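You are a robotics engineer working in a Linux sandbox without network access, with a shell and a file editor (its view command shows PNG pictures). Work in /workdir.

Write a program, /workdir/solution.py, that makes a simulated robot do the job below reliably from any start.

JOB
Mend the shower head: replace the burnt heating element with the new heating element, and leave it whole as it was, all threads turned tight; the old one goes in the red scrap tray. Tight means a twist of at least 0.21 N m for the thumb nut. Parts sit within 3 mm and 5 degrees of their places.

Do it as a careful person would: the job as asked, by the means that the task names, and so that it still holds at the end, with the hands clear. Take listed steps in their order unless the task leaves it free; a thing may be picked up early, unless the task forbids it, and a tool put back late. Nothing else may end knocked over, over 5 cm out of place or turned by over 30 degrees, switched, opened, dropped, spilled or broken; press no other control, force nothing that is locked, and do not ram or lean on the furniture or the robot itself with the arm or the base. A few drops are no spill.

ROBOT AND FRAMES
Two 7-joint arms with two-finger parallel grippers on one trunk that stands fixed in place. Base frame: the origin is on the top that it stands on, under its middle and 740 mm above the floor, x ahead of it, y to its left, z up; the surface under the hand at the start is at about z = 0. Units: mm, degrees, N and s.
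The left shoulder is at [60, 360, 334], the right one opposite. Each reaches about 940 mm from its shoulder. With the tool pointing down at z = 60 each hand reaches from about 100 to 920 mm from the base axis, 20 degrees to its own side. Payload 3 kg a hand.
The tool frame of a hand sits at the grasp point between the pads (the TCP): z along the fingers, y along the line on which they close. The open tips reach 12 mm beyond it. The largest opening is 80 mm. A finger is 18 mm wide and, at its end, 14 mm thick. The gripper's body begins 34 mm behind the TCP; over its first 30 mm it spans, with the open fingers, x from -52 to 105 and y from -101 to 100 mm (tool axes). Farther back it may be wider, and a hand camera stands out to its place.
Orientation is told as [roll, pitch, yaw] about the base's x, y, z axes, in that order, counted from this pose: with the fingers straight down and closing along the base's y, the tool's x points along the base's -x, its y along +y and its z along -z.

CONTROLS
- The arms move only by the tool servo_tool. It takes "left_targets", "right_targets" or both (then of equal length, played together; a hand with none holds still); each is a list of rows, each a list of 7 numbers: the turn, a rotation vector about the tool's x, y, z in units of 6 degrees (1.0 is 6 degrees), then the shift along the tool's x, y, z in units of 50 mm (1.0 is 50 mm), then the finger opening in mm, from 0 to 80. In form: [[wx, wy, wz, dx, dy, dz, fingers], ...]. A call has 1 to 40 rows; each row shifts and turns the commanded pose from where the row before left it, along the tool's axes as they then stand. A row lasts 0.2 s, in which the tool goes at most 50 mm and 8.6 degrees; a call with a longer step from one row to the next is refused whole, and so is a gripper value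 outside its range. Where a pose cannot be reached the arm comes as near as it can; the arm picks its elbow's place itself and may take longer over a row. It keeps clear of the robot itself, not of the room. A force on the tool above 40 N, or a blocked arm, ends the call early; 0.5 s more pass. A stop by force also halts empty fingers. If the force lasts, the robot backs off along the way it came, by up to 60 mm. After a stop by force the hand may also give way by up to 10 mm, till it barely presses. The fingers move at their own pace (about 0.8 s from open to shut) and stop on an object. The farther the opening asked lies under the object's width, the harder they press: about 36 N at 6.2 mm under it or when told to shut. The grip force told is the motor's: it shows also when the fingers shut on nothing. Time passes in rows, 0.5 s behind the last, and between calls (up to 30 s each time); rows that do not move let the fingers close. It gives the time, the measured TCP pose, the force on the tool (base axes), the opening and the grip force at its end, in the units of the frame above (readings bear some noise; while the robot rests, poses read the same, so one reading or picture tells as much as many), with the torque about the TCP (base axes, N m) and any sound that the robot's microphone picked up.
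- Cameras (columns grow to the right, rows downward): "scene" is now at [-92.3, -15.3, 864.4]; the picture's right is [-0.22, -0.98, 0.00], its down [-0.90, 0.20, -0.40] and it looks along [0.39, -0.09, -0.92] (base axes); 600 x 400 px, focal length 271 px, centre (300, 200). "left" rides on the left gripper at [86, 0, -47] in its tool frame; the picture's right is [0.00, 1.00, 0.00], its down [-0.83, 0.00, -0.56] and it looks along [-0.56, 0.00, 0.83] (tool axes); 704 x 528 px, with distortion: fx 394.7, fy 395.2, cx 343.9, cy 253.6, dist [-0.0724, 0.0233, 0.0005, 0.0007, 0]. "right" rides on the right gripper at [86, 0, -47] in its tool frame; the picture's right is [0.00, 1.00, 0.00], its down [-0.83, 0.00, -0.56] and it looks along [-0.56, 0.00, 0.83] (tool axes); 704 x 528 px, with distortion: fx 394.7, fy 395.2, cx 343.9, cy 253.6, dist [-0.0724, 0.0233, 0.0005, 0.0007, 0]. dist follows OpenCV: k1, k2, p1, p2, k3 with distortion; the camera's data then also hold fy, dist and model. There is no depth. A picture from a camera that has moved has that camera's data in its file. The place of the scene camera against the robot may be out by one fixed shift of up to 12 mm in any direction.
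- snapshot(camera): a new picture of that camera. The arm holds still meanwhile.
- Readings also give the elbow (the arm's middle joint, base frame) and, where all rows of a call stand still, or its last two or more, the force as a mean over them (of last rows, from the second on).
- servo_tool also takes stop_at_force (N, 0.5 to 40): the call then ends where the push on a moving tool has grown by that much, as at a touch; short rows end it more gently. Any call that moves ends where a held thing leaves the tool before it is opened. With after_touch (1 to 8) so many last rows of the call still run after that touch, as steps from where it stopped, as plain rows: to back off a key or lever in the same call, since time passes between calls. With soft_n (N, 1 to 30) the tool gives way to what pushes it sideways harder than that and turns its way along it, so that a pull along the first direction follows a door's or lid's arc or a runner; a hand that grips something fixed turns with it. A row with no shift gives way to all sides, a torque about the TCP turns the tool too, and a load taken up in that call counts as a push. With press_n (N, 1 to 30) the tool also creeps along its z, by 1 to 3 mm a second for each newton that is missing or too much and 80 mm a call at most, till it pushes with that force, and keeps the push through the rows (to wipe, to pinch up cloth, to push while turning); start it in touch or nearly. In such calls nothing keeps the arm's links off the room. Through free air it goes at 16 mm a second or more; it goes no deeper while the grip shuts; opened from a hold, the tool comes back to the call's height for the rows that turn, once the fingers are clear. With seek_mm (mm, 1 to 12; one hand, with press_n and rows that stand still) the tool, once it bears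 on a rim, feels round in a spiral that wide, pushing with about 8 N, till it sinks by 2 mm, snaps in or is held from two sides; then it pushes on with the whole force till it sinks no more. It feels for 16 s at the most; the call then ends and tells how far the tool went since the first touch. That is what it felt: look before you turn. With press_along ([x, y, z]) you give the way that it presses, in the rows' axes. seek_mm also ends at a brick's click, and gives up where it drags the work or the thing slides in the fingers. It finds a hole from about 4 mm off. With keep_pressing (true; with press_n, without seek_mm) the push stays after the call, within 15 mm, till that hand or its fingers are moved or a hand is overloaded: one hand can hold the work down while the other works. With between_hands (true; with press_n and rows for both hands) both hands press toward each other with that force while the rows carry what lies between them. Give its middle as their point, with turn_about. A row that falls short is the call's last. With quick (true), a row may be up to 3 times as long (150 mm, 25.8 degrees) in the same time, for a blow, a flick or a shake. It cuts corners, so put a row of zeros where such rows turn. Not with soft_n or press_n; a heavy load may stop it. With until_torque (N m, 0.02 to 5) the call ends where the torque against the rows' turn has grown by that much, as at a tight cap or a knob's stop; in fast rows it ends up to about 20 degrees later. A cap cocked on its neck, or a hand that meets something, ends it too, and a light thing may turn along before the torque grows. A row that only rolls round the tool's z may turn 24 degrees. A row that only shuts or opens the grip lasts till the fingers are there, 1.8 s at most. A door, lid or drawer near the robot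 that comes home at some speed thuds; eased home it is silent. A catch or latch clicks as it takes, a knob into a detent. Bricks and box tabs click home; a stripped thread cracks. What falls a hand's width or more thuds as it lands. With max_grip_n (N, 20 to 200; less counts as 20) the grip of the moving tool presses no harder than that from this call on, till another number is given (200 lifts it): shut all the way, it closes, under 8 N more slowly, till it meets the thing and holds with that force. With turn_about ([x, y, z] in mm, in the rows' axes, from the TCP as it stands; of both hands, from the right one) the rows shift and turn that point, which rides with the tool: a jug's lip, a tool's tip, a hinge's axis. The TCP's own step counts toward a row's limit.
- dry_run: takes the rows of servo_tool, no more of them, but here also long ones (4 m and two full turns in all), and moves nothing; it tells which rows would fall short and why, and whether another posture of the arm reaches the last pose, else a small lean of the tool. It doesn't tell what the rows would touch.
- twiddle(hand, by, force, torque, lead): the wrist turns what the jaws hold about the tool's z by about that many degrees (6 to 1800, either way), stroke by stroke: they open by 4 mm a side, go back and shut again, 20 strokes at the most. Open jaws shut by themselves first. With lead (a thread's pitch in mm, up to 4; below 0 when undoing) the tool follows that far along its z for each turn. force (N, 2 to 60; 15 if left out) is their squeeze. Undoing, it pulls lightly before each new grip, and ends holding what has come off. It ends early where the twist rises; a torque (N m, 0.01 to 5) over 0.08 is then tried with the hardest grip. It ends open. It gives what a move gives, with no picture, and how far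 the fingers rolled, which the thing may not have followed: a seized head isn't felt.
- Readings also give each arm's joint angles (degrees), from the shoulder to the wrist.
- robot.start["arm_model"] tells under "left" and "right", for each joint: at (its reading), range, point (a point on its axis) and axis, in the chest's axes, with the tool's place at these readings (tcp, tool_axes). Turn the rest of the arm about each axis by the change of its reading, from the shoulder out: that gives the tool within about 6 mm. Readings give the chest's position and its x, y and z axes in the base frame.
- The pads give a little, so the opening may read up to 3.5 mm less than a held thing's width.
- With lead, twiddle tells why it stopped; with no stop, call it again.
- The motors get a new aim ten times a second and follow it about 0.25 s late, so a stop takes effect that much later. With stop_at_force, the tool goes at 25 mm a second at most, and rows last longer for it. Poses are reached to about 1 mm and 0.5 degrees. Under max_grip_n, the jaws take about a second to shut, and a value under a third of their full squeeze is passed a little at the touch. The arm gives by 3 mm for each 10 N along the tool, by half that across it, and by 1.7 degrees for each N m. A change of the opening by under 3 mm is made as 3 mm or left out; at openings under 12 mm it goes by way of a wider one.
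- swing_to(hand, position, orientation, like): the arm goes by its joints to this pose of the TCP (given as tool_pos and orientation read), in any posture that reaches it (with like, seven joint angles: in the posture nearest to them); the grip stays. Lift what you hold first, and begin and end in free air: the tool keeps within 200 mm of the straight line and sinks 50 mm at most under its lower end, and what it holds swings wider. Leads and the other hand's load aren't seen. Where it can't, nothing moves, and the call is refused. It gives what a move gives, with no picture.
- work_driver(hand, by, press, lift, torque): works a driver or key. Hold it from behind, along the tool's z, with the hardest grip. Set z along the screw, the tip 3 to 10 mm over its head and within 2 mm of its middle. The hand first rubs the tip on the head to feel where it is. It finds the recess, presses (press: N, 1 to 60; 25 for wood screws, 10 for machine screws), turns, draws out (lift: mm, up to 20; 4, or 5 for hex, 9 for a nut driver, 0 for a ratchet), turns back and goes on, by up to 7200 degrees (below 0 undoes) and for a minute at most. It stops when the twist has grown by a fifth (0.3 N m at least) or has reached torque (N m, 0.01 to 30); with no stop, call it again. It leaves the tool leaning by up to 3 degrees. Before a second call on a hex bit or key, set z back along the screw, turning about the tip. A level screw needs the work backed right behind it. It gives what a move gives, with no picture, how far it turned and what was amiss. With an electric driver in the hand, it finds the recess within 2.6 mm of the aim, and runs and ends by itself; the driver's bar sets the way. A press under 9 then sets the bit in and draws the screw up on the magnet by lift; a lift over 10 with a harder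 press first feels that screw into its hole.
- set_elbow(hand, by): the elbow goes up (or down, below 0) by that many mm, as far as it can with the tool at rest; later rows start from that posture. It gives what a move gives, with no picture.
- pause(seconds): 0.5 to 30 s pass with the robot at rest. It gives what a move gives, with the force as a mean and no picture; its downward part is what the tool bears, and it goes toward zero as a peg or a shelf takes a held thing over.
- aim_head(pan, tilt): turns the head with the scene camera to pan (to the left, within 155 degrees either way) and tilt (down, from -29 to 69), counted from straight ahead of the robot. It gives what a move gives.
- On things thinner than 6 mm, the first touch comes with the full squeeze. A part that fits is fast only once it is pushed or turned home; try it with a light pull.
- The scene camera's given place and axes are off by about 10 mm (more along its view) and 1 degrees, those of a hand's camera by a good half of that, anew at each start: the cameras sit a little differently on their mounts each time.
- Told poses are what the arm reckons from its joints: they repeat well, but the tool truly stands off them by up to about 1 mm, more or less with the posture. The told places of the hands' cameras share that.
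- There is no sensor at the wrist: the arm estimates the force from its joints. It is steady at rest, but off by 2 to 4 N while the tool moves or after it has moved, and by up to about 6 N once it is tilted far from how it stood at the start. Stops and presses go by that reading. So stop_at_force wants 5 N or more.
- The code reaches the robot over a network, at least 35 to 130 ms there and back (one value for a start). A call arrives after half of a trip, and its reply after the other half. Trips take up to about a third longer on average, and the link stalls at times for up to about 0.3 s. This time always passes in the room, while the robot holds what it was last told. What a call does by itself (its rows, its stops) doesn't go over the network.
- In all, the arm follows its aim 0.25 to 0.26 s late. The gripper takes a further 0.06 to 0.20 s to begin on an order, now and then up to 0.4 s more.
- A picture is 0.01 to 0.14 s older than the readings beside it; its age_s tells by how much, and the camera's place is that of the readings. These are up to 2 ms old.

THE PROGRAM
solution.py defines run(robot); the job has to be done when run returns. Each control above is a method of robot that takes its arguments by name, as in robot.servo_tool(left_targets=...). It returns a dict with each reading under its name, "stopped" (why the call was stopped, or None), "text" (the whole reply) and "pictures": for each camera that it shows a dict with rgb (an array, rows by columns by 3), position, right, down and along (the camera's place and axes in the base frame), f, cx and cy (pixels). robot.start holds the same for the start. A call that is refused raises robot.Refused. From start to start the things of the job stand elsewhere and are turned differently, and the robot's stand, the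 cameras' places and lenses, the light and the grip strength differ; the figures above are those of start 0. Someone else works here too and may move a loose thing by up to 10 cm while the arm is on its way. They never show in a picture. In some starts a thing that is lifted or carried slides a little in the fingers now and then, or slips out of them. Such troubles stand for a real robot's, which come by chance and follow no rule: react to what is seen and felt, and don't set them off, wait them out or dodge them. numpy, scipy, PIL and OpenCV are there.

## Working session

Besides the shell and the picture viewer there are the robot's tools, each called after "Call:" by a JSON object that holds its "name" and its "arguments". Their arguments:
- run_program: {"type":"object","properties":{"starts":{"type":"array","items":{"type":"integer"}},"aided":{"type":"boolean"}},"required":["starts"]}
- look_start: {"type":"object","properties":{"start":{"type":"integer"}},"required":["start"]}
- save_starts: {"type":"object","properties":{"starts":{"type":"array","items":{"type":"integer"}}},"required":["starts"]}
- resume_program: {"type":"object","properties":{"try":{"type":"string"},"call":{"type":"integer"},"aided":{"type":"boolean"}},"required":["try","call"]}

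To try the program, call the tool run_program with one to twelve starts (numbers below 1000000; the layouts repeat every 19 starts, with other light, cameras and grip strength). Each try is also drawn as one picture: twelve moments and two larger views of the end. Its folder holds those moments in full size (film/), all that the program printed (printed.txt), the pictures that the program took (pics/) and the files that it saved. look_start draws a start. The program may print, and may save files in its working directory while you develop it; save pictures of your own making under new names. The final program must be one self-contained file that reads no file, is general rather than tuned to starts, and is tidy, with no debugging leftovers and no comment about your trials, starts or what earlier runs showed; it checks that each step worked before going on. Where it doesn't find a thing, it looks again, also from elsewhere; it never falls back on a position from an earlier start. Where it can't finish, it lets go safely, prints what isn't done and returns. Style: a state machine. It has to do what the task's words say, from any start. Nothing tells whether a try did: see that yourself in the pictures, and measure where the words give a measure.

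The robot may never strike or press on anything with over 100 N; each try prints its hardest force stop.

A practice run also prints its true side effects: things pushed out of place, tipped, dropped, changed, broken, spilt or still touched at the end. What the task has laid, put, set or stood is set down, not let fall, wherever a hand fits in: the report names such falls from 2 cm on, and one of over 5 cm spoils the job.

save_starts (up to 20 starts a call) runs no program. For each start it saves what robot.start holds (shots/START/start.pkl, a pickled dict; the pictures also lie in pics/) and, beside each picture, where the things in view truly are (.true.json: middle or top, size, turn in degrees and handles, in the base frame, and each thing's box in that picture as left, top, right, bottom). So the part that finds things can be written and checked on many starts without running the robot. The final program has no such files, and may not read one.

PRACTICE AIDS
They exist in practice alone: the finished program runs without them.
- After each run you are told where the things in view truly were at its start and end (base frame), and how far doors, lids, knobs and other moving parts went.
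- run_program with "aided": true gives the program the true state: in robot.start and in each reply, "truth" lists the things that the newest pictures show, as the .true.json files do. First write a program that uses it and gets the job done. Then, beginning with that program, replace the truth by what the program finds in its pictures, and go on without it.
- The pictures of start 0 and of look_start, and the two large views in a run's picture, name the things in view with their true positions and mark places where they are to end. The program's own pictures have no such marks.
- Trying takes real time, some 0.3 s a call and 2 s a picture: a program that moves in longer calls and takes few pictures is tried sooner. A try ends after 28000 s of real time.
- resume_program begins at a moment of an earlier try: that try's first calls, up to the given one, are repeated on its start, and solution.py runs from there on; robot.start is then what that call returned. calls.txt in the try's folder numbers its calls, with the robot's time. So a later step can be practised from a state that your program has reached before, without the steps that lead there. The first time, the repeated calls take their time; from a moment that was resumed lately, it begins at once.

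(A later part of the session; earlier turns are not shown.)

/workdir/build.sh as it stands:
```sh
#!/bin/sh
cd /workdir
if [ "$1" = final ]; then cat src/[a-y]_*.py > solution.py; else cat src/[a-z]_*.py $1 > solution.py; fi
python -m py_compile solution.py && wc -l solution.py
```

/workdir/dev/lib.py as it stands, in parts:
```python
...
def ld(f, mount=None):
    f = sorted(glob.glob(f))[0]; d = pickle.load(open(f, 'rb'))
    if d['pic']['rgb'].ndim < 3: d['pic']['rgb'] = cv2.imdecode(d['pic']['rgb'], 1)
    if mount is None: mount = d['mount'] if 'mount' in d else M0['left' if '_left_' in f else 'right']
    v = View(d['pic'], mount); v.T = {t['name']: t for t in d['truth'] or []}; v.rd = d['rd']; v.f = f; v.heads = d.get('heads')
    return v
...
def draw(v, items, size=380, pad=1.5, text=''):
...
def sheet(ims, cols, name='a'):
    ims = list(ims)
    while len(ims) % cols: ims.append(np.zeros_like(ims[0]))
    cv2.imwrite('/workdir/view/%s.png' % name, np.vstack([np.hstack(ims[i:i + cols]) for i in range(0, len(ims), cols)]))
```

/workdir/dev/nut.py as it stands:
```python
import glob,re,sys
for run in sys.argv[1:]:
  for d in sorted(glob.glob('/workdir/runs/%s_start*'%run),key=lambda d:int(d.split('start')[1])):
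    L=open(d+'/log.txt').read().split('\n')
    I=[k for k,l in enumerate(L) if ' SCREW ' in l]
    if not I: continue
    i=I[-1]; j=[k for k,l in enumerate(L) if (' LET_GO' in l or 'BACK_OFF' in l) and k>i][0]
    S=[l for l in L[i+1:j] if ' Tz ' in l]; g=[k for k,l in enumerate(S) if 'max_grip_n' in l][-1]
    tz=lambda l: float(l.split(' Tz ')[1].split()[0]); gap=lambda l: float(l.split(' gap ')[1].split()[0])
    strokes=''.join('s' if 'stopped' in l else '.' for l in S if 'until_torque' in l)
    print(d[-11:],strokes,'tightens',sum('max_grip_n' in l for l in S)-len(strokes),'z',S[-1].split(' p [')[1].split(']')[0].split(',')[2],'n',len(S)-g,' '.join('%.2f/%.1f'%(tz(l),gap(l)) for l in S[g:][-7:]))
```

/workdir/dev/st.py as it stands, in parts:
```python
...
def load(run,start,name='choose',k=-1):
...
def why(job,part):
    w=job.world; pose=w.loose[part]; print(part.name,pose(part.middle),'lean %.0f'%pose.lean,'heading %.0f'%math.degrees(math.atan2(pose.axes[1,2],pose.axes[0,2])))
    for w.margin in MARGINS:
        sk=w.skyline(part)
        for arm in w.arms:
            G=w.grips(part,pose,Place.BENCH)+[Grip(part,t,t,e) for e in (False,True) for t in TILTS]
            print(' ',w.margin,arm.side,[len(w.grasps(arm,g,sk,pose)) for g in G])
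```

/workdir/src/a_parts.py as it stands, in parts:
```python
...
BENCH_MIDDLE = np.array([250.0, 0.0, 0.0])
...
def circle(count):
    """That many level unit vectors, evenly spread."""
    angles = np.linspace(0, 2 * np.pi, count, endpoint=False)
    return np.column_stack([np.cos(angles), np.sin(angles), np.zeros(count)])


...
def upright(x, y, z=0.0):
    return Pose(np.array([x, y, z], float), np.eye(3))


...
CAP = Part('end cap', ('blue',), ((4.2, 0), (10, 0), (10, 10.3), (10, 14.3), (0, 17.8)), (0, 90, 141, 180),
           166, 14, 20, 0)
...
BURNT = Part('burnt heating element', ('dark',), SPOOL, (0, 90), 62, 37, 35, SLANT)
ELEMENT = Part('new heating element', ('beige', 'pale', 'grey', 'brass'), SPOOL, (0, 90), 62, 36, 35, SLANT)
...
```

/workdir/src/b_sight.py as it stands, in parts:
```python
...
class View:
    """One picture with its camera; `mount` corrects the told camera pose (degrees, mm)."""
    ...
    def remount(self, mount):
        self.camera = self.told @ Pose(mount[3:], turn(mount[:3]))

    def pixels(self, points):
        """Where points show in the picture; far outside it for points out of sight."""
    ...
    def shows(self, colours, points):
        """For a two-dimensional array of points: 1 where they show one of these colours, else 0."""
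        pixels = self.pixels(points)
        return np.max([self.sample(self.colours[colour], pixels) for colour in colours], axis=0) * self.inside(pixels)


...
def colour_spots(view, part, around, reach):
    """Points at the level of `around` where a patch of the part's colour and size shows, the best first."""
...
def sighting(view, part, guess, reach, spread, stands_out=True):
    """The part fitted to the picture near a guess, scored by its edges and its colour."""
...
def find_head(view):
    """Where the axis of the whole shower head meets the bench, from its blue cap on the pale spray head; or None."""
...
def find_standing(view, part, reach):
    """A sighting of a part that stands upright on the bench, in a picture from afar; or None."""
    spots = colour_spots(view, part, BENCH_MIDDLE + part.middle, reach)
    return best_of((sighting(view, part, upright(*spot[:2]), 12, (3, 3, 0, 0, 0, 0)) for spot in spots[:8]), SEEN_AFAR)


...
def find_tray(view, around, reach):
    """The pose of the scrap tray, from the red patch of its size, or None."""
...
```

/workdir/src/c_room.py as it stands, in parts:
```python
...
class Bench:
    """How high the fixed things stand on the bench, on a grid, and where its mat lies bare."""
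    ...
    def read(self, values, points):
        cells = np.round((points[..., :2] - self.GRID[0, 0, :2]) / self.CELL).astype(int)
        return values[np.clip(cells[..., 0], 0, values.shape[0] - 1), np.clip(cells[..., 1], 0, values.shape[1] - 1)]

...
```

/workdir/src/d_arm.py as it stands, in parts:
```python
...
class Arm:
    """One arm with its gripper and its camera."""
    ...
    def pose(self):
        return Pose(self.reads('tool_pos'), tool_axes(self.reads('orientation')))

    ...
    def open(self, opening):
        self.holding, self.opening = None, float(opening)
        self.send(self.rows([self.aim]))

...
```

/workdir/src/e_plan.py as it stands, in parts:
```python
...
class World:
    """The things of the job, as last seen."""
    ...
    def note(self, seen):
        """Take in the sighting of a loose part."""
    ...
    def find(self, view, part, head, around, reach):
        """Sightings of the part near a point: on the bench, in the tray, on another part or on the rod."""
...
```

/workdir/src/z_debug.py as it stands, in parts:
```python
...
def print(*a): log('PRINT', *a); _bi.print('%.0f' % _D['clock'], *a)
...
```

```bash
cd /workdir; python dev/audit.py 073; python dev/nut.py 073 | tail -30
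```

```text
073_start79 62/0 (off 0.5) 62/0 ring109/0 118/0 88/0 Tz0.51 152/0 snap 166/0
073_start96 62/0 (off 0.4) 62/0 ring109/0 118/0 88/0 Tz0.34 152/0 snap 166/0 
       new heating element: a pose is out of reach 415.7  [GRASP] at [210.6, 195.8, 88.1] ->  [209.0, 197.0, 21.0] foot 0.0 tilt 0
073_start97 62/0 (off 2.1) 62/0 ring109/0 118/0 88/0 Tz0.58 152/0 snap 166/0
073_start98 62/0 (off 0.5) 62/0 ring109/0 118/0 88/0 Tz0.56 152/0 snap 166/0
073_start100 62/0 (off 1.3) 62/0 ring109/0 118/0 88/0 Tz0.48 152/0 snap 166/0
073_start101 62/0 (off 0.8) 62/0 ring109/0 118/0 88/0 Tz0.49 152/0 snap 166/0 
       thumb nut: the fingers shut to 0 mm 611.9  [GRASP] at [411.2, 158.9, 14.2] ->  [410.0, 67.0, 6.0] foot 0.0 tilt 0
073_start102 62/0 (off 0.7) 62/0 ring109/0 118/0 88/0 Tz0.22 152/0 snap 166/0 
       end cap: it slipped out of the fingers 730.0  [CARRY] at [310.3, 279.4, 84.6] ->  [313.0, 277.0, 9.0] foot 0.0 tilt 0
073_start103 62/0 (off 1.2) 62/0 ring109/0 118/0 88/0 Tz0.20 152/0 snap 166/0
073_start104 ? (off 1.7) ? ring? 118/0 88/0 Tz0.27 152/0 snap 166/0 
       new heating element: it slipped out of the fingers 454.0  [CARRY] at [317.9, 298.2, 124.0] ->  [289.0, 319.0, 16.0] foot -7.0 tilt 90 
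       The thumb nut has been moved. 461.3  [LOOK_ROUND] at [380.0, 359.9, 539.8] ->  [289.0, 319.0, 16.0] foot -7.0 tilt 90
073_start105 62/0 (off 3.5) 0/0 ring47/0 62/0 109/0 118/0 88/0 Tz0.61 152/0 snap 166/0 
       heating chamber with its seal ring: the ring has shifted 480.9  [CHECK_RING] at [271.0, 40.6, 227.2] ->  [390.0, -79.0, 24.0] foot 0.0 tilt 0 
       filter screen: it slipped out of the fingers 686.4  [CARRY] at [170.6, -141.2, 157.0] ->  [172.0, -142.0, 8.0] foot 0.0 tilt 0 
       spray head: the fingers shut to 0 mm 763.3  [GRASP] at [450.4, 359.8, 64.0] ->  [461.0, 413.0, 32.0] foot 0.0 tilt 0
073_start106 62/0 (off 0.8) 62/0 ring109/0 118/0 88/0 Tz0.06 152/0 snap 166/0
073_start107 62/0 (off 0.7) 62/0 ring109/0 118/0 88/0 Tz0.38 152/0 snap 166/0 
       end cap: it slipped out of the fingers 785.3  [CARRY] at [327.8, -113.9, 204.7] ->  [282.0, 52.0, 10.0] foot -4.0 tilt 86
073_start79 ........s tightens 1 z  166.9 n 17 -0.06/30.2 -0.14/29.6 0.08/29.4 0.62/29.4 0.49/29.9 0.50/30.4 0.51/30.7
073_start96 ........s tightens 1 z  167.6 n 7 -0.30/30.0 -0.11/29.4 0.33/29.4 0.40/29.7 0.42/30.0 0.24/30.5 0.34/30.8
073_start97 ........s tightens 1 z  167.1 n 9 0.02/30.4 -0.06/29.7 0.25/29.4 0.61/29.4 0.61/29.7 0.67/30.4 0.58/30.8
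073_start98 ........s tightens 1 z  166.8 n 16 0.10/30.5 -0.14/30.0 0.11/29.3 0.60/29.3 0.66/29.8 0.42/30.2 0.56/30.7
73_start100 ........s tightens 1 z  167.1 n 5 0.34/29.4 0.50/29.6 0.57/30.0 0.55/30.4 0.48/30.9
73_start101 ........s tightens 1 z  167.1 n 11 -0.08/30.0 -0.03/29.7 0.42/29.4 0.67/29.4 0.57/30.0 0.37/30.4 0.49/30.7
73_start102 ........s tightens 1 z  167.1 n 5 -0.08/29.4 0.31/29.4 0.38/30.0 0.17/30.5 0.22/30.8
73_start103 ..s.s..s. tightens 4 z  166.7 n 11 -0.23/30.4 -0.18/29.9 -0.09/29.3 0.46/29.3 0.17/29.9 0.26/30.3 0.20/30.7
73_start104 ........s tightens 1 z  167.0 n 17 -0.09/30.0 -0.22/29.4 0.33/29.4 0.52/29.7 0.33/30.2 0.41/30.5 0.27/31.1
73_start105 ........s tightens 1 z  166.8 n 5 0.19/29.2 0.58/29.7 0.66/30.1 0.61/30.4 0.61/30.9
73_start106 ........s tightens 1 z  167.3 n 10 -0.27/30.2 -0.19/29.8 0.00/29.3 0.30/29.5 0.36/29.9 0.25/30.4 0.06/30.8
73_start107 ........s tightens 1 z  167.4 n 5 0.33/29.2 0.34/29.6 0.42/30.2 0.40/30.4 0.38/30.8
```

```bash
cd /workdir; ls runs/073_start104 | grep -i "let_go\|search" | tr '\n' ' '; cat > /tmp/e.py <<'E'
exec(open('/workdir/dev/lib.py').read())
fs=sorted(glob.glob('/workdir/runs/073_start104/my*let_go_new*')+glob.glob('/workdir/runs/073_start104/my*let_go_heating-cham*'))
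ims=[]
for f in fs:
    v=ld(f); print(os.path.basename(f),{k:(t['centre'],t['tilt']) for k,t in v.T.items() if 'tin' not in k[-4:]})
    ims.append(cv2.resize(cv2.rotate(np.ascontiguousarray(v.rgb[:,:,::-1]),cv2.ROTATE_180),(352,264),interpolation=cv2.INTER_AREA))
sheet(ims,3)
E
python /tmp/e.py
```

```text
my011_left_let_go_end-cap.pkl my013_right_let_go_thumb-nut.pkl my015_right_let_go_spray-head.pkl my017_left_let_go_filter-screen.pkl my019_right_let_go_heating-chamber-with-its-seal-ring.pkl my021_left_let_go_burnt-heating-element.pkl my025_scene_search_.pkl my026_left_search_.pkl my027_scene_search_.pkl my028_left_search_.pkl my030_right_let_go_new-heating-element.pkl my033_right_let_go_new-heating-element.pkl my036_left_let_go_new-heating-element.pkl my040_right_let_go_heating-chamber-with-its-seal-ring.pkl my043_left_let_go_filter-screen.pkl my046_right_let_go_spray-head.pkl my049_right_let_go_thumb-nut.pkl my052_left_let_go_end-cap.pkl Traceback (most recent call last):
  File "/tmp/e.py", line 5, in <module>
    v=ld(f); print(os.path.basename(f),{k:(t['centre'],t['tilt']) for k,t in v.T.items() if 'tin' not in k[-4:]})
                                           ~^^^^^^^^^^
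KeyError: 'centre'
```

View /workdir/view/a.png

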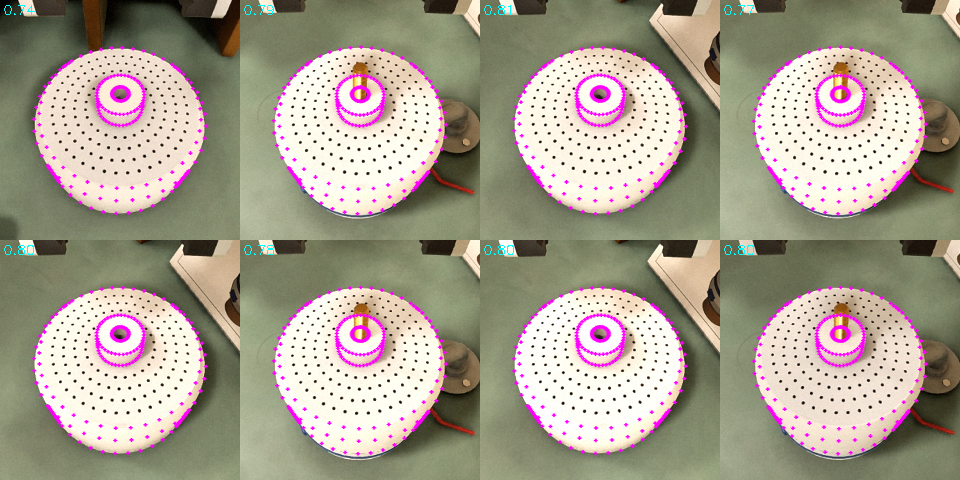

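```bash
cd /workdir; sed -i "s/(t\['centre'\],t\['tilt'\])/(t.get('centre'),t.get('tilt'))/; s/if 'tin' not in k\[-4:\]/if not k.endswith(' tin')/" /tmp/e.py; python /tmp/e.py
```

```text
my019_right_let_go_heating-chamber-with-its-seal-ring.pkl {'heating element': ([319.0, 299.0, 21.0], 0), 'heating chamber': ([190.0, 240.0, 24.0], 0), 'seal ring': ([190.0, 240.0, 52.0], 0), 'filter screen': ([170.0, -140.0, 8.0], 0), 'spray head': ([389.0, -520.0, 32.0], 0), 'thumb nut': ([291.0, 221.0, 6.0], 0), 'end cap': ([330.0, -120.0, 9.0], 0), 'scrap': (None, None), 'shower leaflet': ([529.0, 11.0, 133.0], 0)}
my030_right_let_go_new-heating-element.pkl {'heating element': ([351.0, 220.0, 16.0], 90), 'heating chamber': ([190.0, 240.0, 24.0], 0), 'seal ring': ([190.0, 240.0, 52.0], 0), 'filter screen': ([170.0, -140.0, 8.0], 0), 'spray head': ([389.0, -520.0, 32.0], 0), 'thumb nut': ([224.0, 204.0, 6.0], 0), 'end cap': ([330.0, -120.0, 9.0], 0), 'burnt heating element': ([261.0, -255.0, 25.0], 0), 'scrap': (None, None), 'shower leaflet': ([529.0, 11.0, 133.0], 0)}
my033_right_let_go_new-heating-element.pkl {'heating element': ([272.0, 397.0, 21.0], 180), 'heating chamber': ([190.0, 240.0, 24.0], 0), 'seal ring': ([190.0, 240.0, 52.0], 0), 'filter screen': ([170.0, -140.0, 8.0], 0), 'spray head': ([389.0, -520.0, 32.0], 0), 'thumb nut': ([224.0, 204.0, 6.0], 0), 'end cap': ([330.0, -120.0, 9.0], 0), 'burnt heating element': ([261.0, -255.0, 25.0], 0), 'scrap': (None, None)}
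my036_left_let_go_new-heating-element.pkl {}
my040_right_let_go_heating-chamber-with-its-seal-ring.pkl {}
```

View /workdir/view/a.png

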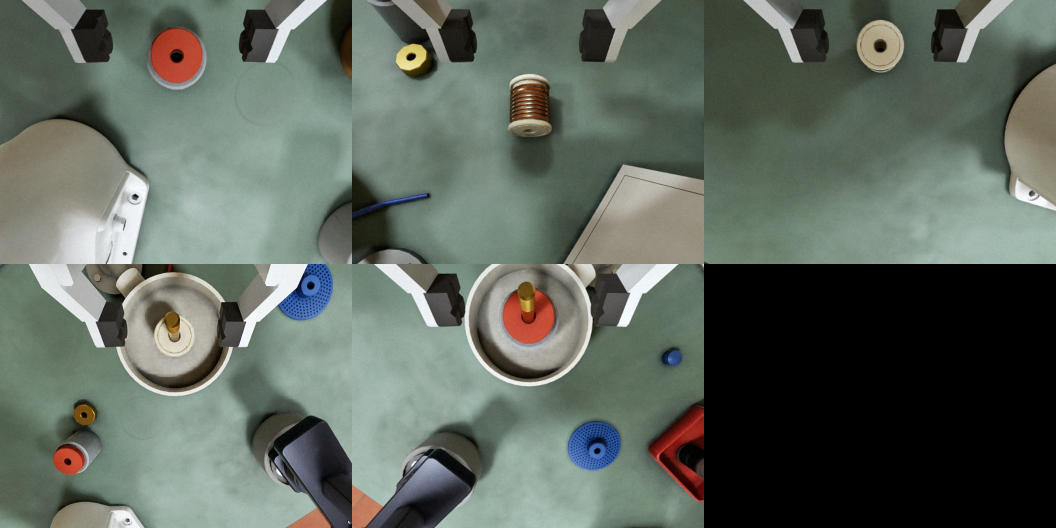

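```bash
cd /workdir; ./build.sh final; awk 'length>120{print FILENAME": "FNR}' solution.py; python -m pyflakes solution.py 2>&1 | head; grep -n -i "truth\|debug\|pickle\|start [0-9]\|trial\|\bopen(" solution.py; python - <<'E'
import re,collections
s=open('/workdir/solution.py').read()
names=set(re.findall(r'^\s*def (\w+)',s,re.M))|set(re.findall(r'^class (\w+)',s,re.M))|set(re.findall(r'\b[A-Z][A-Z_]{2,}\b',s))
c=collections.Counter(re.findall(r'\w+',s))
print([n for n in names if c[n]<2])
E
md5sum solution.py; cp solution.py /workdir/dev/final_v1.py
```

```text
1627 solution.py
python3.13: No module named pyflakes
801:    def open(self, opening):
1450:        arm.open(NUT.width + 12)
1568:        arm.open(move.grip.opening)
1605:            arm.open(self.move.grip.opening)
['finish', 'approach', '__call__', 'CHAIN_APPROX_SIMPLE', '__matmul__', 'choose', 'BORDER_REPLICATE', 'unscrew', 'screw', 'back_off', 'let_go', 'survey', 'RETR_EXTERNAL', 'look_round', 'give_up', 'press', 'set_down', 'INTER_LINEAR', 'carry', 'check_ring']
bc2561ecc8d6bebd52438e51195da8e8  solution.py
```

Call:
{"name": "run_program", "arguments": {"starts": [108,109,110,111,112,113,114,115,116,117], "aided": false}}

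```text
start 108: the program ran to its end; ended at 876 s after 483 calls; force stops 0; side effects: none; picture: runs/074_start108/film.png
truly, at the start (base frame, mm): heating element middle [384.0, 290.0, 21.0], turned -13.0 degrees; spray head middle [270.0, -10.0, 120.0], turned -90.0 degrees; thumb nut middle [270.0, -10.0, 158.0], turned -90.0 degrees; end cap middle [270.0, -10.0, 175.0], turned -90.0 degrees; scrap top [320.0, -310.0, 4.0], turned -90.0 degrees; washer tin middle [640.0, 450.0, 159.0], turned -90.0 degrees; shower leaflet middle [560.0, -9.0, 133.0], turned -92.0 degrees; red scrap tray middle [320.0, -310.0, 14.0], turned -90.0 degrees; putty tin middle [640.0, -530.0, 146.0], turned -90.0 degrees
truly, at the end (base frame, mm): heating chamber middle [270.0, -10.0, 86.0], turned -80.0 degrees; seal ring middle [270.0, -10.0, 114.0], turned -80.0 degrees; filter screen middle [270.0, -11.0, 126.0], turned -101.0 degrees; spray head middle [270.0, -11.0, 120.0], turned -99.0 degrees; thumb nut middle [270.0, -10.0, 158.0], turned -112.0 degrees; end cap middle [270.0, -10.0, 175.0], turned -96.0 degrees; burnt heating element middle [317.0, -307.0, 25.0], turned -143.0 degrees; scrap top [320.0, -310.0, 4.0], turned -90.0 degrees
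thumb nut: it slipped out of the fingers
The shower head is mended, and the burnt element lies in the scrap tray.

start 109: the program ran to its end; ended at 864 s after 431 calls; force stops 0; side effects: none; picture: runs/074_start109/film.png
truly, at the start (base frame, mm): heating element middle [144.0, -50.0, 21.0], turned 17.0 degrees; spray head middle [270.0, -10.0, 120.0], turned -90.0 degrees; thumb nut middle [270.0, -10.0, 158.0], turned -90.0 degrees; end cap middle [270.0, -10.0, 175.0], turned -90.0 degrees; scrap top [320.0, -310.0, 4.0], turned -90.0 degrees; putty tin middle [640.0, -530.0, 146.0], turned -90.0 degrees; shower leaflet middle [598.0, -4.0, 133.0], turned -93.0 degrees; red scrap tray middle [320.0, -310.0, 14.0], turned -90.0 degrees
truly, at the end (base frame, mm): spray head middle [270.0, -10.0, 120.0], turned -83.0 degrees; thumb nut middle [270.0, -10.0, 158.0], turned 2.0 degrees; end cap middle [270.0, -10.0, 175.0], turned 7.0 degrees; burnt heating element middle [312.0, -307.0, 25.0], turned -137.0 degrees; scrap top [320.0, -310.0, 4.0], turned -90.0 degrees
The shower head is mended, and the burnt element lies in the scrap tray.

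start 110: the program ran to its end; ended at 749 s after 398 calls; force stops 0; side effects: none; picture: runs/074_start110/film.png
truly, at the start (base frame, mm): heating element middle [137.0, 157.0, 21.0], turned -158.0 degrees; spray head middle [270.0, -110.0, 120.0], turned -90.0 degrees; thumb nut middle [270.0, -110.0, 158.0], turned -90.0 degrees; end cap middle [270.0, -110.0, 175.0], turned -90.0 degrees; scrap top [320.0, -410.0, 4.0], turned -90.0 degrees; shower leaflet middle [549.0, -91.0, 133.0], turned -93.0 degrees; red scrap tray middle [320.0, -410.0, 14.0], turned -90.0 degrees
truly, at the end (base frame, mm): spray head middle [270.0, -110.0, 120.0], turned -89.0 degrees; thumb nut middle [270.0, -110.0, 158.0], turned 1.0 degrees; end cap middle [270.0, -110.0, 175.0], turned -75.0 degrees; burnt heating element middle [324.0, -406.0, 25.0], turned -155.0 degrees; scrap top [320.0, -410.0, 4.0], turned -90.0 degrees
The shower head is mended, and the burnt element lies in the scrap tray.

start 111: the program ran to its end; ended at 812 s after 426 calls; force stops 0; side effects: none; picture: runs/074_start111/film.png
truly, at the start (base frame, mm): heating element middle [296.0, 148.0, 21.0], turned 115.0 degrees; spray head middle [220.0, -10.0, 120.0], turned -90.0 degrees; thumb nut middle [220.0, -10.0, 158.0], turned -90.0 degrees; end cap middle [220.0, -10.0, 175.0], turned -90.0 degrees; scrap top [270.0, -310.0, 4.0], turned -90.0 degrees; shower leaflet middle [575.0, -4.0, 133.0], turned -86.0 degrees; washer tin middle [590.0, 450.0, 159.0], turned -90.0 degrees; putty tin middle [590.0, -530.0, 146.0], turned -90.0 degrees
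truly, at the end (base frame, mm): spray head middle [220.0, -9.0, 120.0], turned -92.0 degrees; thumb nut middle [220.0, -10.0, 158.0], turned 31.0 degrees; end cap middle [220.0, -10.0, 175.0], turned -90.0 degrees; burnt heating element middle [261.0, -302.0, 25.0], turned -6.0 degrees; scrap top [270.0, -310.0, 4.0], turned -90.0 degrees; washer tin middle [590.0, 450.0, 159.0], turned -90.0 degrees
thumb nut: the fingers shut to 0 mm
The shower head is mended, and the burnt element lies in the scrap tray.

start 112: the program ran to its end; ended at 780 s after 405 calls; force stops 0; side effects: none; picture: runs/074_start112/film.png
truly, at the start (base frame, mm): heating element middle [190.0, 199.0, 21.0], turned 161.0 degrees; spray head middle [270.0, 40.0, 120.0], turned -90.0 degrees; thumb nut middle [270.0, 40.0, 158.0], turned -90.0 degrees; end cap middle [270.0, 40.0, 175.0], turned -90.0 degrees; scrap top [320.0, -260.0, 4.0], turned -90.0 degrees; washer tin middle [640.0, 500.0, 159.0], turned -90.0 degrees; putty tin middle [640.0, -480.0, 146.0], turned -90.0 degrees; shower leaflet middle [563.0, 42.0, 133.0], turned -92.0 degrees
truly, at the end (base frame, mm): spray head middle [271.0, 40.0, 120.0], turned -90.0 degrees; thumb nut middle [270.0, 40.0, 158.0], turned 110.0 degrees; end cap middle [270.0, 40.0, 175.0], turned -94.0 degrees; burnt heating element middle [318.0, -257.0, 25.0], turned -142.0 degrees; scrap top [320.0, -260.0, 4.0], turned -90.0 degrees
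The shower head is mended, and the burnt element lies in the scrap tray.

start 113: the program ran to its end; ended at 838 s after 459 calls; force stops 0; side effects: none; picture: runs/074_start113/film.png
truly, at the start (base frame, mm): heating element middle [205.0, 195.0, 21.0], turned -19.0 degrees; spray head middle [270.0, -10.0, 120.0], turned -90.0 degrees; thumb nut middle [270.0, -10.0, 158.0], turned -90.0 degrees; end cap middle [270.0, -10.0, 175.0], turned -90.0 degrees; scrap top [320.0, -310.0, 4.0], turned -90.0 degrees; putty tin middle [640.0, -530.0, 146.0], turned -90.0 degrees; washer tin middle [640.0, 450.0, 159.0], turned -90.0 degrees; shower leaflet middle [556.0, 8.0, 133.0], turned -85.0 degrees
truly, at the end (base frame, mm): spray head middle [270.0, -11.0, 120.0], turned -89.0 degrees; thumb nut middle [270.0, -10.0, 158.0], turned -9.0 degrees; end cap middle [270.0, -10.0, 175.0], turned 79.0 degrees; burnt heating element middle [312.0, -303.0, 25.0], turned -142.0 degrees; scrap top [320.0, -310.0, 4.0], turned -90.0 degrees
The shower head is mended, and the burnt element lies in the scrap tray.

start 114: the program ran to its end; ended at 836 s after 430 calls; force stops 0; side effects: none; picture: runs/074_start114/film.png
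truly, at the start (base frame, mm): heating element middle [227.0, 206.0, 21.0], turned -1.0 degrees; spray head middle [270.0, 40.0, 120.0], turned -90.0 degrees; thumb nut middle [270.0, 40.0, 158.0], turned -90.0 degrees; end cap middle [270.0, 40.0, 175.0], turned -90.0 degrees; scrap top [320.0, -260.0, 4.0], turned -90.0 degrees; washer tin middle [640.0, 500.0, 159.0], turned -90.0 degrees; shower leaflet middle [619.0, 53.0, 133.0], turned -91.0 degrees; putty tin middle [640.0, -480.0, 146.0], turned -90.0 degrees
truly, at the end (base frame, mm): spray head middle [270.0, 40.0, 120.0], turned -117.0 degrees; thumb nut middle [270.0, 40.0, 158.0], turned 104.0 degrees; end cap middle [270.0, 40.0, 175.0], turned -113.0 degrees; burnt heating element middle [314.0, -258.0, 25.0], turned -131.0 degrees; scrap top [320.0, -260.0, 4.0], turned -90.0 degrees
spray head: the fingers shut to 0 mm
thumb nut: it slipped out of the fingers
The shower head is mended, and the burnt element lies in the scrap tray.

start 115: the program ran to its end; ended at 768 s after 447 calls; force stops 0; side effects: none; picture: runs/074_start115/film.png
truly, at the start (base frame, mm): heating element middle [209.0, 197.0, 21.0], turned 29.0 degrees; spray head middle [270.0, 90.0, 120.0], turned -90.0 degrees; thumb nut middle [270.0, 90.0, 158.0], turned -90.0 degrees; end cap middle [270.0, 90.0, 175.0], turned -90.0 degrees; scrap top [320.0, -210.0, 4.0], turned -90.0 degrees; washer tin middle [640.0, 550.0, 159.0], turned -90.0 degrees; grease tin middle [640.0, 680.0, 139.0], turned -90.0 degrees; putty tin middle [640.0, -430.0, 146.0], turned -90.0 degrees; shower leaflet middle [610.0, 81.0, 133.0], turned -100.0 degrees
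truly, at the end (base frame, mm): filter screen middle [269.0, 90.0, 126.0], turned -101.0 degrees; spray head middle [270.0, 90.0, 120.0], turned -92.0 degrees; thumb nut middle [270.0, 90.0, 158.0], turned -4.0 degrees; end cap middle [270.0, 90.0, 175.0], turned -85.0 degrees; burnt heating element middle [314.0, -201.0, 25.0], turned -88.0 degrees; scrap top [320.0, -210.0, 4.0], turned -90.0 degrees
The shower head is mended, and the burnt element lies in the scrap tray.

start 116: the program ran to its end; ended at 806 s after 441 calls; force stops 0; side effects: none; picture: runs/074_start116/film.png
truly, at the start (base frame, mm): heating element middle [328.0, 359.0, 21.0], turned -144.0 degrees; spray head middle [220.0, 40.0, 120.0], turned -90.0 degrees; thumb nut middle [220.0, 40.0, 158.0], turned -90.0 degrees; end cap middle [220.0, 40.0, 175.0], turned -90.0 degrees; scrap top [270.0, -260.0, 4.0], turned -90.0 degrees; washer tin middle [590.0, 500.0, 159.0], turned -90.0 degrees; shower leaflet middle [501.0, 31.0, 133.0], turned -88.0 degrees; grease tin middle [590.0, 630.0, 139.0], turned -90.0 degrees; putty tin middle [590.0, -480.0, 146.0], turned -90.0 degrees
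truly, at the end (base frame, mm): spray head middle [221.0, 40.0, 120.0], turned -95.0 degrees; thumb nut middle [220.0, 40.0, 158.0], turned 91.0 degrees; end cap middle [220.0, 40.0, 175.0], turned -86.0 degrees; burnt heating element middle [262.0, -262.0, 25.0], turned 27.0 degrees; scrap top [270.0, -260.0, 4.0], turned -90.0 degrees
The shower head is mended, and the burnt element lies in the scrap tray.

start 117: the program ran to its end; ended at 817 s after 426 calls; force stops 0; side effects: none; picture: runs/074_start117/film.png
truly, at the start (base frame, mm): heating element middle [384.0, 307.0, 21.0], turned 61.0 degrees; spray head middle [220.0, 40.0, 120.0], turned -90.0 degrees; thumb nut middle [220.0, 40.0, 158.0], turned -90.0 degrees; end cap middle [220.0, 40.0, 175.0], turned -90.0 degrees; scrap top [270.0, -260.0, 4.0], turned -90.0 degrees; washer tin middle [590.0, 500.0, 159.0], turned -90.0 degrees; shower leaflet middle [517.0, 11.0, 133.0], turned -84.0 degrees; putty tin middle [590.0, -480.0, 146.0], turned -90.0 degrees
truly, at the end (base frame, mm): spray head middle [220.0, 40.0, 120.0], turned -90.0 degrees; thumb nut middle [220.0, 40.0, 158.0], turned 2.0 degrees; end cap middle [354.0, -92.0, 10.0], turned 22.0 degrees; burnt heating element middle [259.0, -258.0, 25.0], turned 19.0 degrees; scrap top [270.0, -260.0, 4.0], turned -90.0 degrees
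thumb nut: it slipped out of the fingers
end cap: it slipped out of the fingers
no hand can get at the end cap
Given up: no hand can get at the end cap.
Not in the head: end cap
```

```bash
cd /workdir; ls runs/074_start117 runs/074_start117/pics | tr '\n' ' '; echo; tail -50 runs/074_start117/calls.txt | cut -c1-200
```

```text
runs/074_start117: calls.txt film film.png pics printed.txt solution.py  runs/074_start117/pics: 000_left.json 000_left.png 000_right.json 000_right.png 000_scene.json 000_scene.png 009_scene.json 009_scene.png 013_left.json 013_left.png 016_left.json 016_left.png 020_left.json 020_left.png 023_left.json 023_left.png 030_right.json 030_right.png 034_right.json 034_right.png 038_right.json 038_right.png 041_right.json 041_right.png 046_scene.json 046_scene.png 065_right.json 065_right.png 072_scene.json 072_scene.png 152_right.json 152_right.png 158_scene.json 158_scene.png 174_right.json 174_right.png 181_scene.json 181_scene.png 197_left.json 197_left.png 203_scene.json 203_scene.png 219_left.json 219_left.png 225_scene.json 225_scene.png 240_left.json 240_left.png 247_scene.json 247_scene.png 256_left.json 256_left.png 272_left.json 272_left.png 278_scene.json 278_scene.png 281_left.json 281_left.png 289_left.json 289_left.png 297_left.json 297_left.png 304_scene.json 304_scene.png 307_left.json 307_left.png 322_left.json 322_left.png 328_scene.json 328_scene.png 331_right.json 331_right.png 349_right.json 349_right.png 353_scene.json 353_scene.png 356_right.json 356_right.png 368_scene.json 368_scene.png 369_scene.json 369_scene.png 372_right.json 372_right.png 378_right.json 378_right.png 444_right.json 444_right.png 448_scene.json 448_scene.png 451_right.json 451_right.png 464_scene.json 464_scene.png 465_scene.json 465_scene.png 468_left.json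 468_left.png 
377 743.8 s servo_tool
378 745.1 s servo_tool
379 748.5 s servo_tool
380 749.5 s servo_tool
381 752.5 s servo_tool
382 753.3 s servo_tool
383 754.7 s servo_tool
384 757.7 s servo_tool
385 759.5 s servo_tool
386 762.5 s servo_tool
387 763.3 s servo_tool
388 764.7 s servo_tool
389 766.0 s servo_tool
390 767.0 s servo_tool
391 768.0 s servo_tool
392 768.8 s servo_tool
393 770.4 s servo_tool
394 771.2 s servo_tool
395 772.0 s servo_tool
396 772.8 s servo_tool
397 773.8 s servo_tool
398 775.6 s servo_tool
399 775.6 s snapshot
400 776.1 s dry_run
401 779.9 s servo_tool
402 781.3 s swing_to
403 781.4 s snapshot
404 781.6 s dry_run
405 787.2 s servo_tool
406 787.2 s snapshot
407 791.7 s servo_tool
408 793.5 s servo_tool
409 794.7 s servo_tool
410 796.5 s servo_tool
411 799.3 s servo_tool
412 800.7 s servo_tool
413 801.9 s servo_tool
414 802.0 s dry_run
415 803.4 s servo_tool
416 803.5 s dry_run
417 806.7 s servo_tool
418 807.6 s swing_to
419 807.7 s snapshot
420 807.9 s snapshot
421 808.1 s dry_run
422 812.1 s servo_tool
423 812.2 s snapshot
424 812.7 s dry_run
425 816.5 s servo_tool
426 817.3 s swing_to
```

View /workdir/runs/074_start117/film.png

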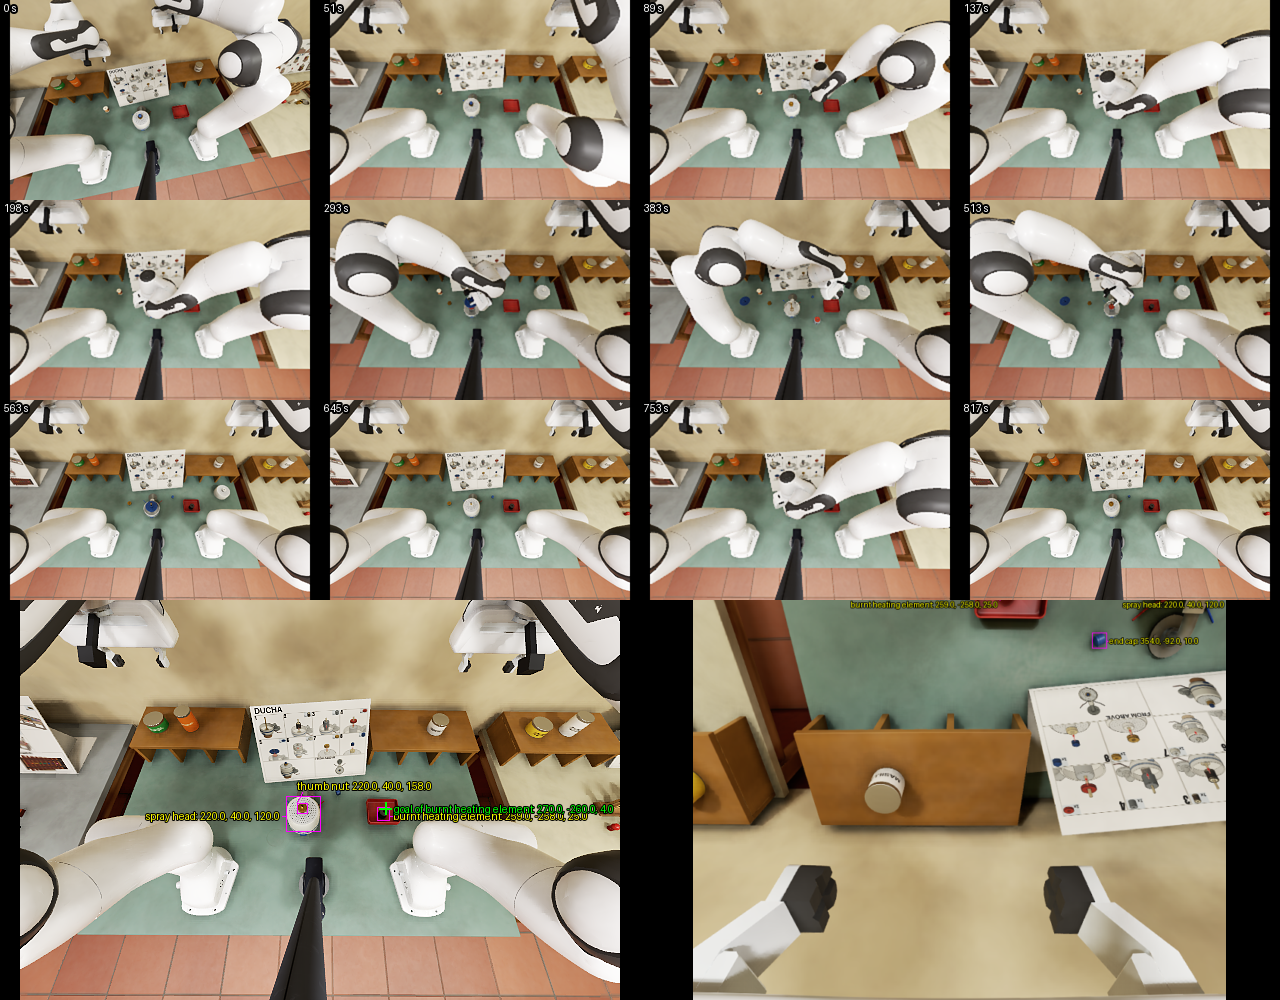

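```bash
cd /workdir; cat runs/074_start117/pics/468_left.json; echo; cat dev/t5.py | head -60; cat dev/st.py; ls shots | head -30 | tr '\n' ' '
```

```text
{"position": [284.0, -13.5, 335.0], "right": [0.8556, 0.5177, -0.0035], "down": [0.5167, -0.8533, 0.0698], "along": [0.0331, -0.0615, -0.9975], "f": 394.7, "cx": 343.9, "cy": 253.6, "fy": 395.2, "dist": [-0.0724, 0.0233, 0.0005, 0.0007, 0], "model": "radial", "age_s": 0.054}
exec(open('dev/lib.py').read())
import json,time,types,sys
ims=[]
for k in ([int(a) for a in sys.argv[1:]] or range(19)):
    st=pickle.load(open('shots/%d/start.pkl'%k,'rb')); v=View(st['pictures']['scene']); t0=time.time()
    tr={t['name']:t for t in json.load(open('shots/%d/pics/000_scene.true.json'%k))['things']}
    rb=types.SimpleNamespace(start=st); arms=[Arm(rb,'left'),Arm(rb,'right')]
    H=np.array(tr['spray head']['centre'])*[1,1,0]
    v.camera=v.camera.shifted(H-find_head(v))
    el=upright(*tr['heating element']['centre'][:2]); tray=find_tray(v,BENCH_MIDDLE,550)
    b=Bench(v,H,[(el.at,18),(tray.at,70)],[a.shoulder for a in arms])
    w=World(arms,b,H,tray); w.loose[ELEMENT]=el; out=[]
    im=np.dstack([np.clip(b.furniture+b.robot,0,255),np.clip(b.elbow_room*4,0,90),v.shows(['mat'],b.GRID)*40]).astype(np.uint8)[::-1,::-1].copy()
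    px=lambda p:(int((800-p[1])/4),int((800-p[0])/4))
    cv2.circle(im,px(el.at),4,(0,255,255),-1); cv2.circle(im,px(tray.at),13,(0,0,255),-1)
    while (tasks:=w.tasks()) and len(out)<22:
        for part,goal in tasks:
            m=next(w.moves(part,goal),None)
            if m: break
        if not m: out.append('NONE '+tasks[0][0].name); break
        out.append('%s%s%s %d'%(m.arm.side[0].upper(),part.name.split()[-1][:2],'*'*(m.goal is not goal)+'!'*((part,goal)!=tasks[0]),m.cost))
        w.forget(part)
        if m.goal is Place.ROD: w.stack+=(part,)
        else: w.loose[part]=settled(part,m.put,0); cv2.circle(im,px(m.release.at),int(part.radius/4),(255,255,255),-1)
        t=m.grasp if part is ELEMENT else m.release
        if goal is not Place.ROD or part is ELEMENT: cv2.line(im,px(t.at),px(t(WRIST if part.tilt else [0,60,0])),(255,0,255) if m.arm.side=='left' else (255,255,0))
    print(k,*out,round(time.time()-t0,1),sep='|')
    ims.append(im)
sheet(ims,4)
exec(open('/workdir/dev/lib.py').read())
import io,zlib,sys,time
def states(run,start):
    f=open('/workdir/runs/%s_start%s/states.pk'%(run,start),'rb'); S=[]; bench=None
    try:
        while True:
            n,c,d=pickle.load(f)
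            if n=='bench': bench=d
            else: S.append((n,c,d,bench))
    except EOFError: return S
PARTS={p.name:p for p in (CAP,NUT,SPRAY,FILTER,RING,CHAMBER,CORE,BURNT,ELEMENT)}
def load(run,start,name='choose',k=-1):
    n,c,data,bench=[s for s in states(run,start) if s[0]==name or s[1]==name][k]
    class U(pickle.Unpickler):
        def persistent_load(s,i):
            if i[0]=='part': return PARTS[i[1]]
            if i[0]=='robot': return None
            if i[0]=='enum': return globals()[i[1]][i[2]]
            if i[0]=='cls': return globals()[i[1]]
            if i[0]=='reply': return dict(i[1],text='')
            b=Bench.__new__(Bench); b.__dict__.update(pickle.loads(zlib.decompress(bench))); return b
    return U(io.BytesIO(data)).load()
def why(job,part):
    w=job.world; pose=w.loose[part]; print(part.name,pose(part.middle),'lean %.0f'%pose.lean,'heading %.0f'%math.degrees(math.atan2(pose.axes[1,2],pose.axes[0,2])))
    for w.margin in MARGINS:
        sk=w.skyline(part)
        for arm in w.arms:
            G=w.grips(part,pose,Place.BENCH)+[Grip(part,t,t,e) for e in (False,True) for t in TILTS]
            print(' ',w.margin,arm.side,[len(w.grasps(arm,g,sk,pose)) for g in G])
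0 1 10 11 12 13 14 15 16 17 18 2 3 4 5 6 7 8 9 
```

```bash
cd /workdir; cat >> dev/lib.py <<'E'
import json
def ldp(run, start, name, mount=np.zeros(6)):
    b = '/workdir/runs/%s_start%s/pics/%s' % (run, start, name); p = json.load(open(b + '.json')); p['rgb'] = cv2.imread(b + '.png')[:, :, ::-1].copy()
    v = View(p, mount); v.f = b; return v
E
cat > /tmp/f.py <<'E'
exec(open('/workdir/dev/st.py').read())
import types
st=pickle.load(open('/workdir/shots/3/start.pkl','rb')); rb=types.SimpleNamespace(start=st); arms=[Arm(rb,'left'),Arm(rb,'right')]
H=np.array([220.,40,0])
v=ldp('074',117,'046_scene'); sm=np.zeros(6); sm[3:]=(H-find_head(v))@v.told.axes; v.remount(sm)
tray=find_tray(v,BENCH_MIDDLE,600); el=find_standing(v,ELEMENT,600)
b=Bench(v,H,[(tray.at,70),(el.pose.at,18)],[a.shoulder for a in arms])
w=World(arms,b,H,tray); w.stack=w.mended[:-1]; w.loose[BURNT]=upright(259,-258,4)
h=ldp('074',117,'468_left')
S=sorted(w.find(h,CAP,H,np.array([354.,-92,0]),220),key=lambda s:-s.score)
for s in S[:4]: print(s.pose(CAP.middle),s.pose.lean,s.score)
w.note(S[0])
job=types.SimpleNamespace(world=w); why(job,CAP)
im=np.dstack([np.clip(b.furniture+b.robot,0,255),np.clip(b.elbow_room*4,0,90),v.shows(['mat'],b.GRID)*40]).astype(np.uint8)[::-1,::-1].copy()
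px=lambda p:(int((800-p[1])/4),int((800-p[0])/4))
cv2.circle(im,px(H),14,(255,255,255),1); cv2.circle(im,px(S[0].pose.at),3,(0,255,255),-1)
top=cv2.remap(v.rgb[:,:,::-1],v.pixels(b.GRID).astype(np.float32),None,cv2.INTER_LINEAR)[::-1,::-1]
a=cv2.resize(np.hstack([im[40:190,130:300],top[40:190,130:300]]),None,fx=2.4,fy=2.4)
c=draw(h,[(CAP,S[0].pose)],size=a.shape[0],pad=9)
cv2.imwrite('/workdir/view/a.png',np.hstack([a,c]))
print([ (y,b.GRID[np.argmax(b.furniture[:,int((y+800)/4)]>0),0,0]) for y in range(-200,100,20)])
pickle.dump((b.__dict__,),open('/tmp/b117.pk','wb'))
E
python /tmp/f.py
```

```text
Traceback (most recent call last):
  File "/tmp/f.py", line 7, in <module>
    b=Bench(v,H,[(tray.at,70),(el.pose.at,18)],[a.shoulder for a in arms])
                               ^^^^^^^
AttributeError: 'NoneType' object has no attribute 'pose'
```

View /workdir/view/a.png

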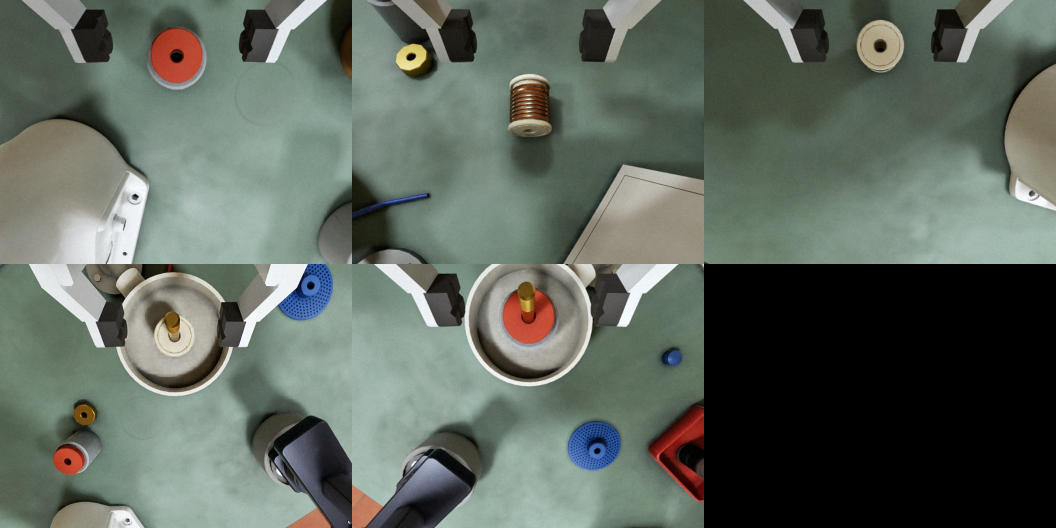

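```bash
cd /workdir; python - <<'E'
s=open('/tmp/f.py').read()
s=s.replace("b=Bench(v,H,[(tray.at,70),(el.pose.at,18)]","print(find_head(v),tray.at,[(s.round(),round(sighting(v,ELEMENT,upright(*s[:2]),12,(3,3,0,0,0,0)).score,2)) for s in colour_spots(v,ELEMENT,BENCH_MIDDLE+ELEMENT.middle,600)[:10]])\nb=Bench(v,H,[(tray.at,70),(np.array([384.,307,0]),18)]")
open('/tmp/f.py','w').write(s)
E
python /tmp/f.py
```

```text
[217.11  39.39   0.  ] [ 260. -256.    0.] [(array([398., 320.,  21.]), np.float64(0.52)), (array([368., 300.,  21.]), np.float64(0.68)), (array([504., 444.,  21.]), np.float64(0.36)), (array([ 488., -360.,   21.]), np.float64(0.44)), (array([506., 310.,  21.]), np.float64(0.57)), (array([68.,  8., 21.]), np.float64(0.12)), (array([ 486., -492.,   21.]), np.float64(0.27)), (array([ 440., -194.,   21.]), np.float64(0.38)), (array([ -4., 454.,  21.]), np.float64(0.14)), (array([402., 198.,  21.]), np.float64(0.4))]
[348.57 -94.36  10.  ] 90.00000001425833 1.030784877479499
[349.16 -95.58   8.9 ] 8.537736462515939e-07 1.011343313892379
[349.38 -96.54  10.49] 141.00000001245584 0.9570316036193691
[348.29 -94.39   8.9 ] 180.0 0.9220685324473687
end cap [348.57 -94.36  10.  ] lean 90 heading 107
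  6.0 left [0, 0, 0, 0, 0, 0, 0, 0, 0, 0, 0, 0, 0, 0]
  6.0 right [0, 0, 0, 0, 0, 0, 0, 0, 0, 0, 0, 0, 0, 0]
  0.0 left [0, 0, 0, 0, 0, 0, 0, 0, 0, 0, 0, 0, 0, 0]
  0.0 right [0, 0, 0, 0, 0, 0, 0, 0, 0, 0, 0, 0, 0, 0]
[(-200, np.float64(428.0)), (-180, np.float64(428.0)), (-160, np.float64(428.0)), (-140, np.float64(424.0)), (-120, np.float64(420.0)), (-100, np.float64(420.0)), (-80, np.float64(416.0)), (-60, np.float64(416.0)), (-40, np.float64(412.0)), (-20, np.float64(296.0)), (0, np.float64(280.0)), (20, np.float64(280.0)), (40, np.float64(280.0)), (60, np.float64(280.0)), (80, np.float64(280.0))]
```

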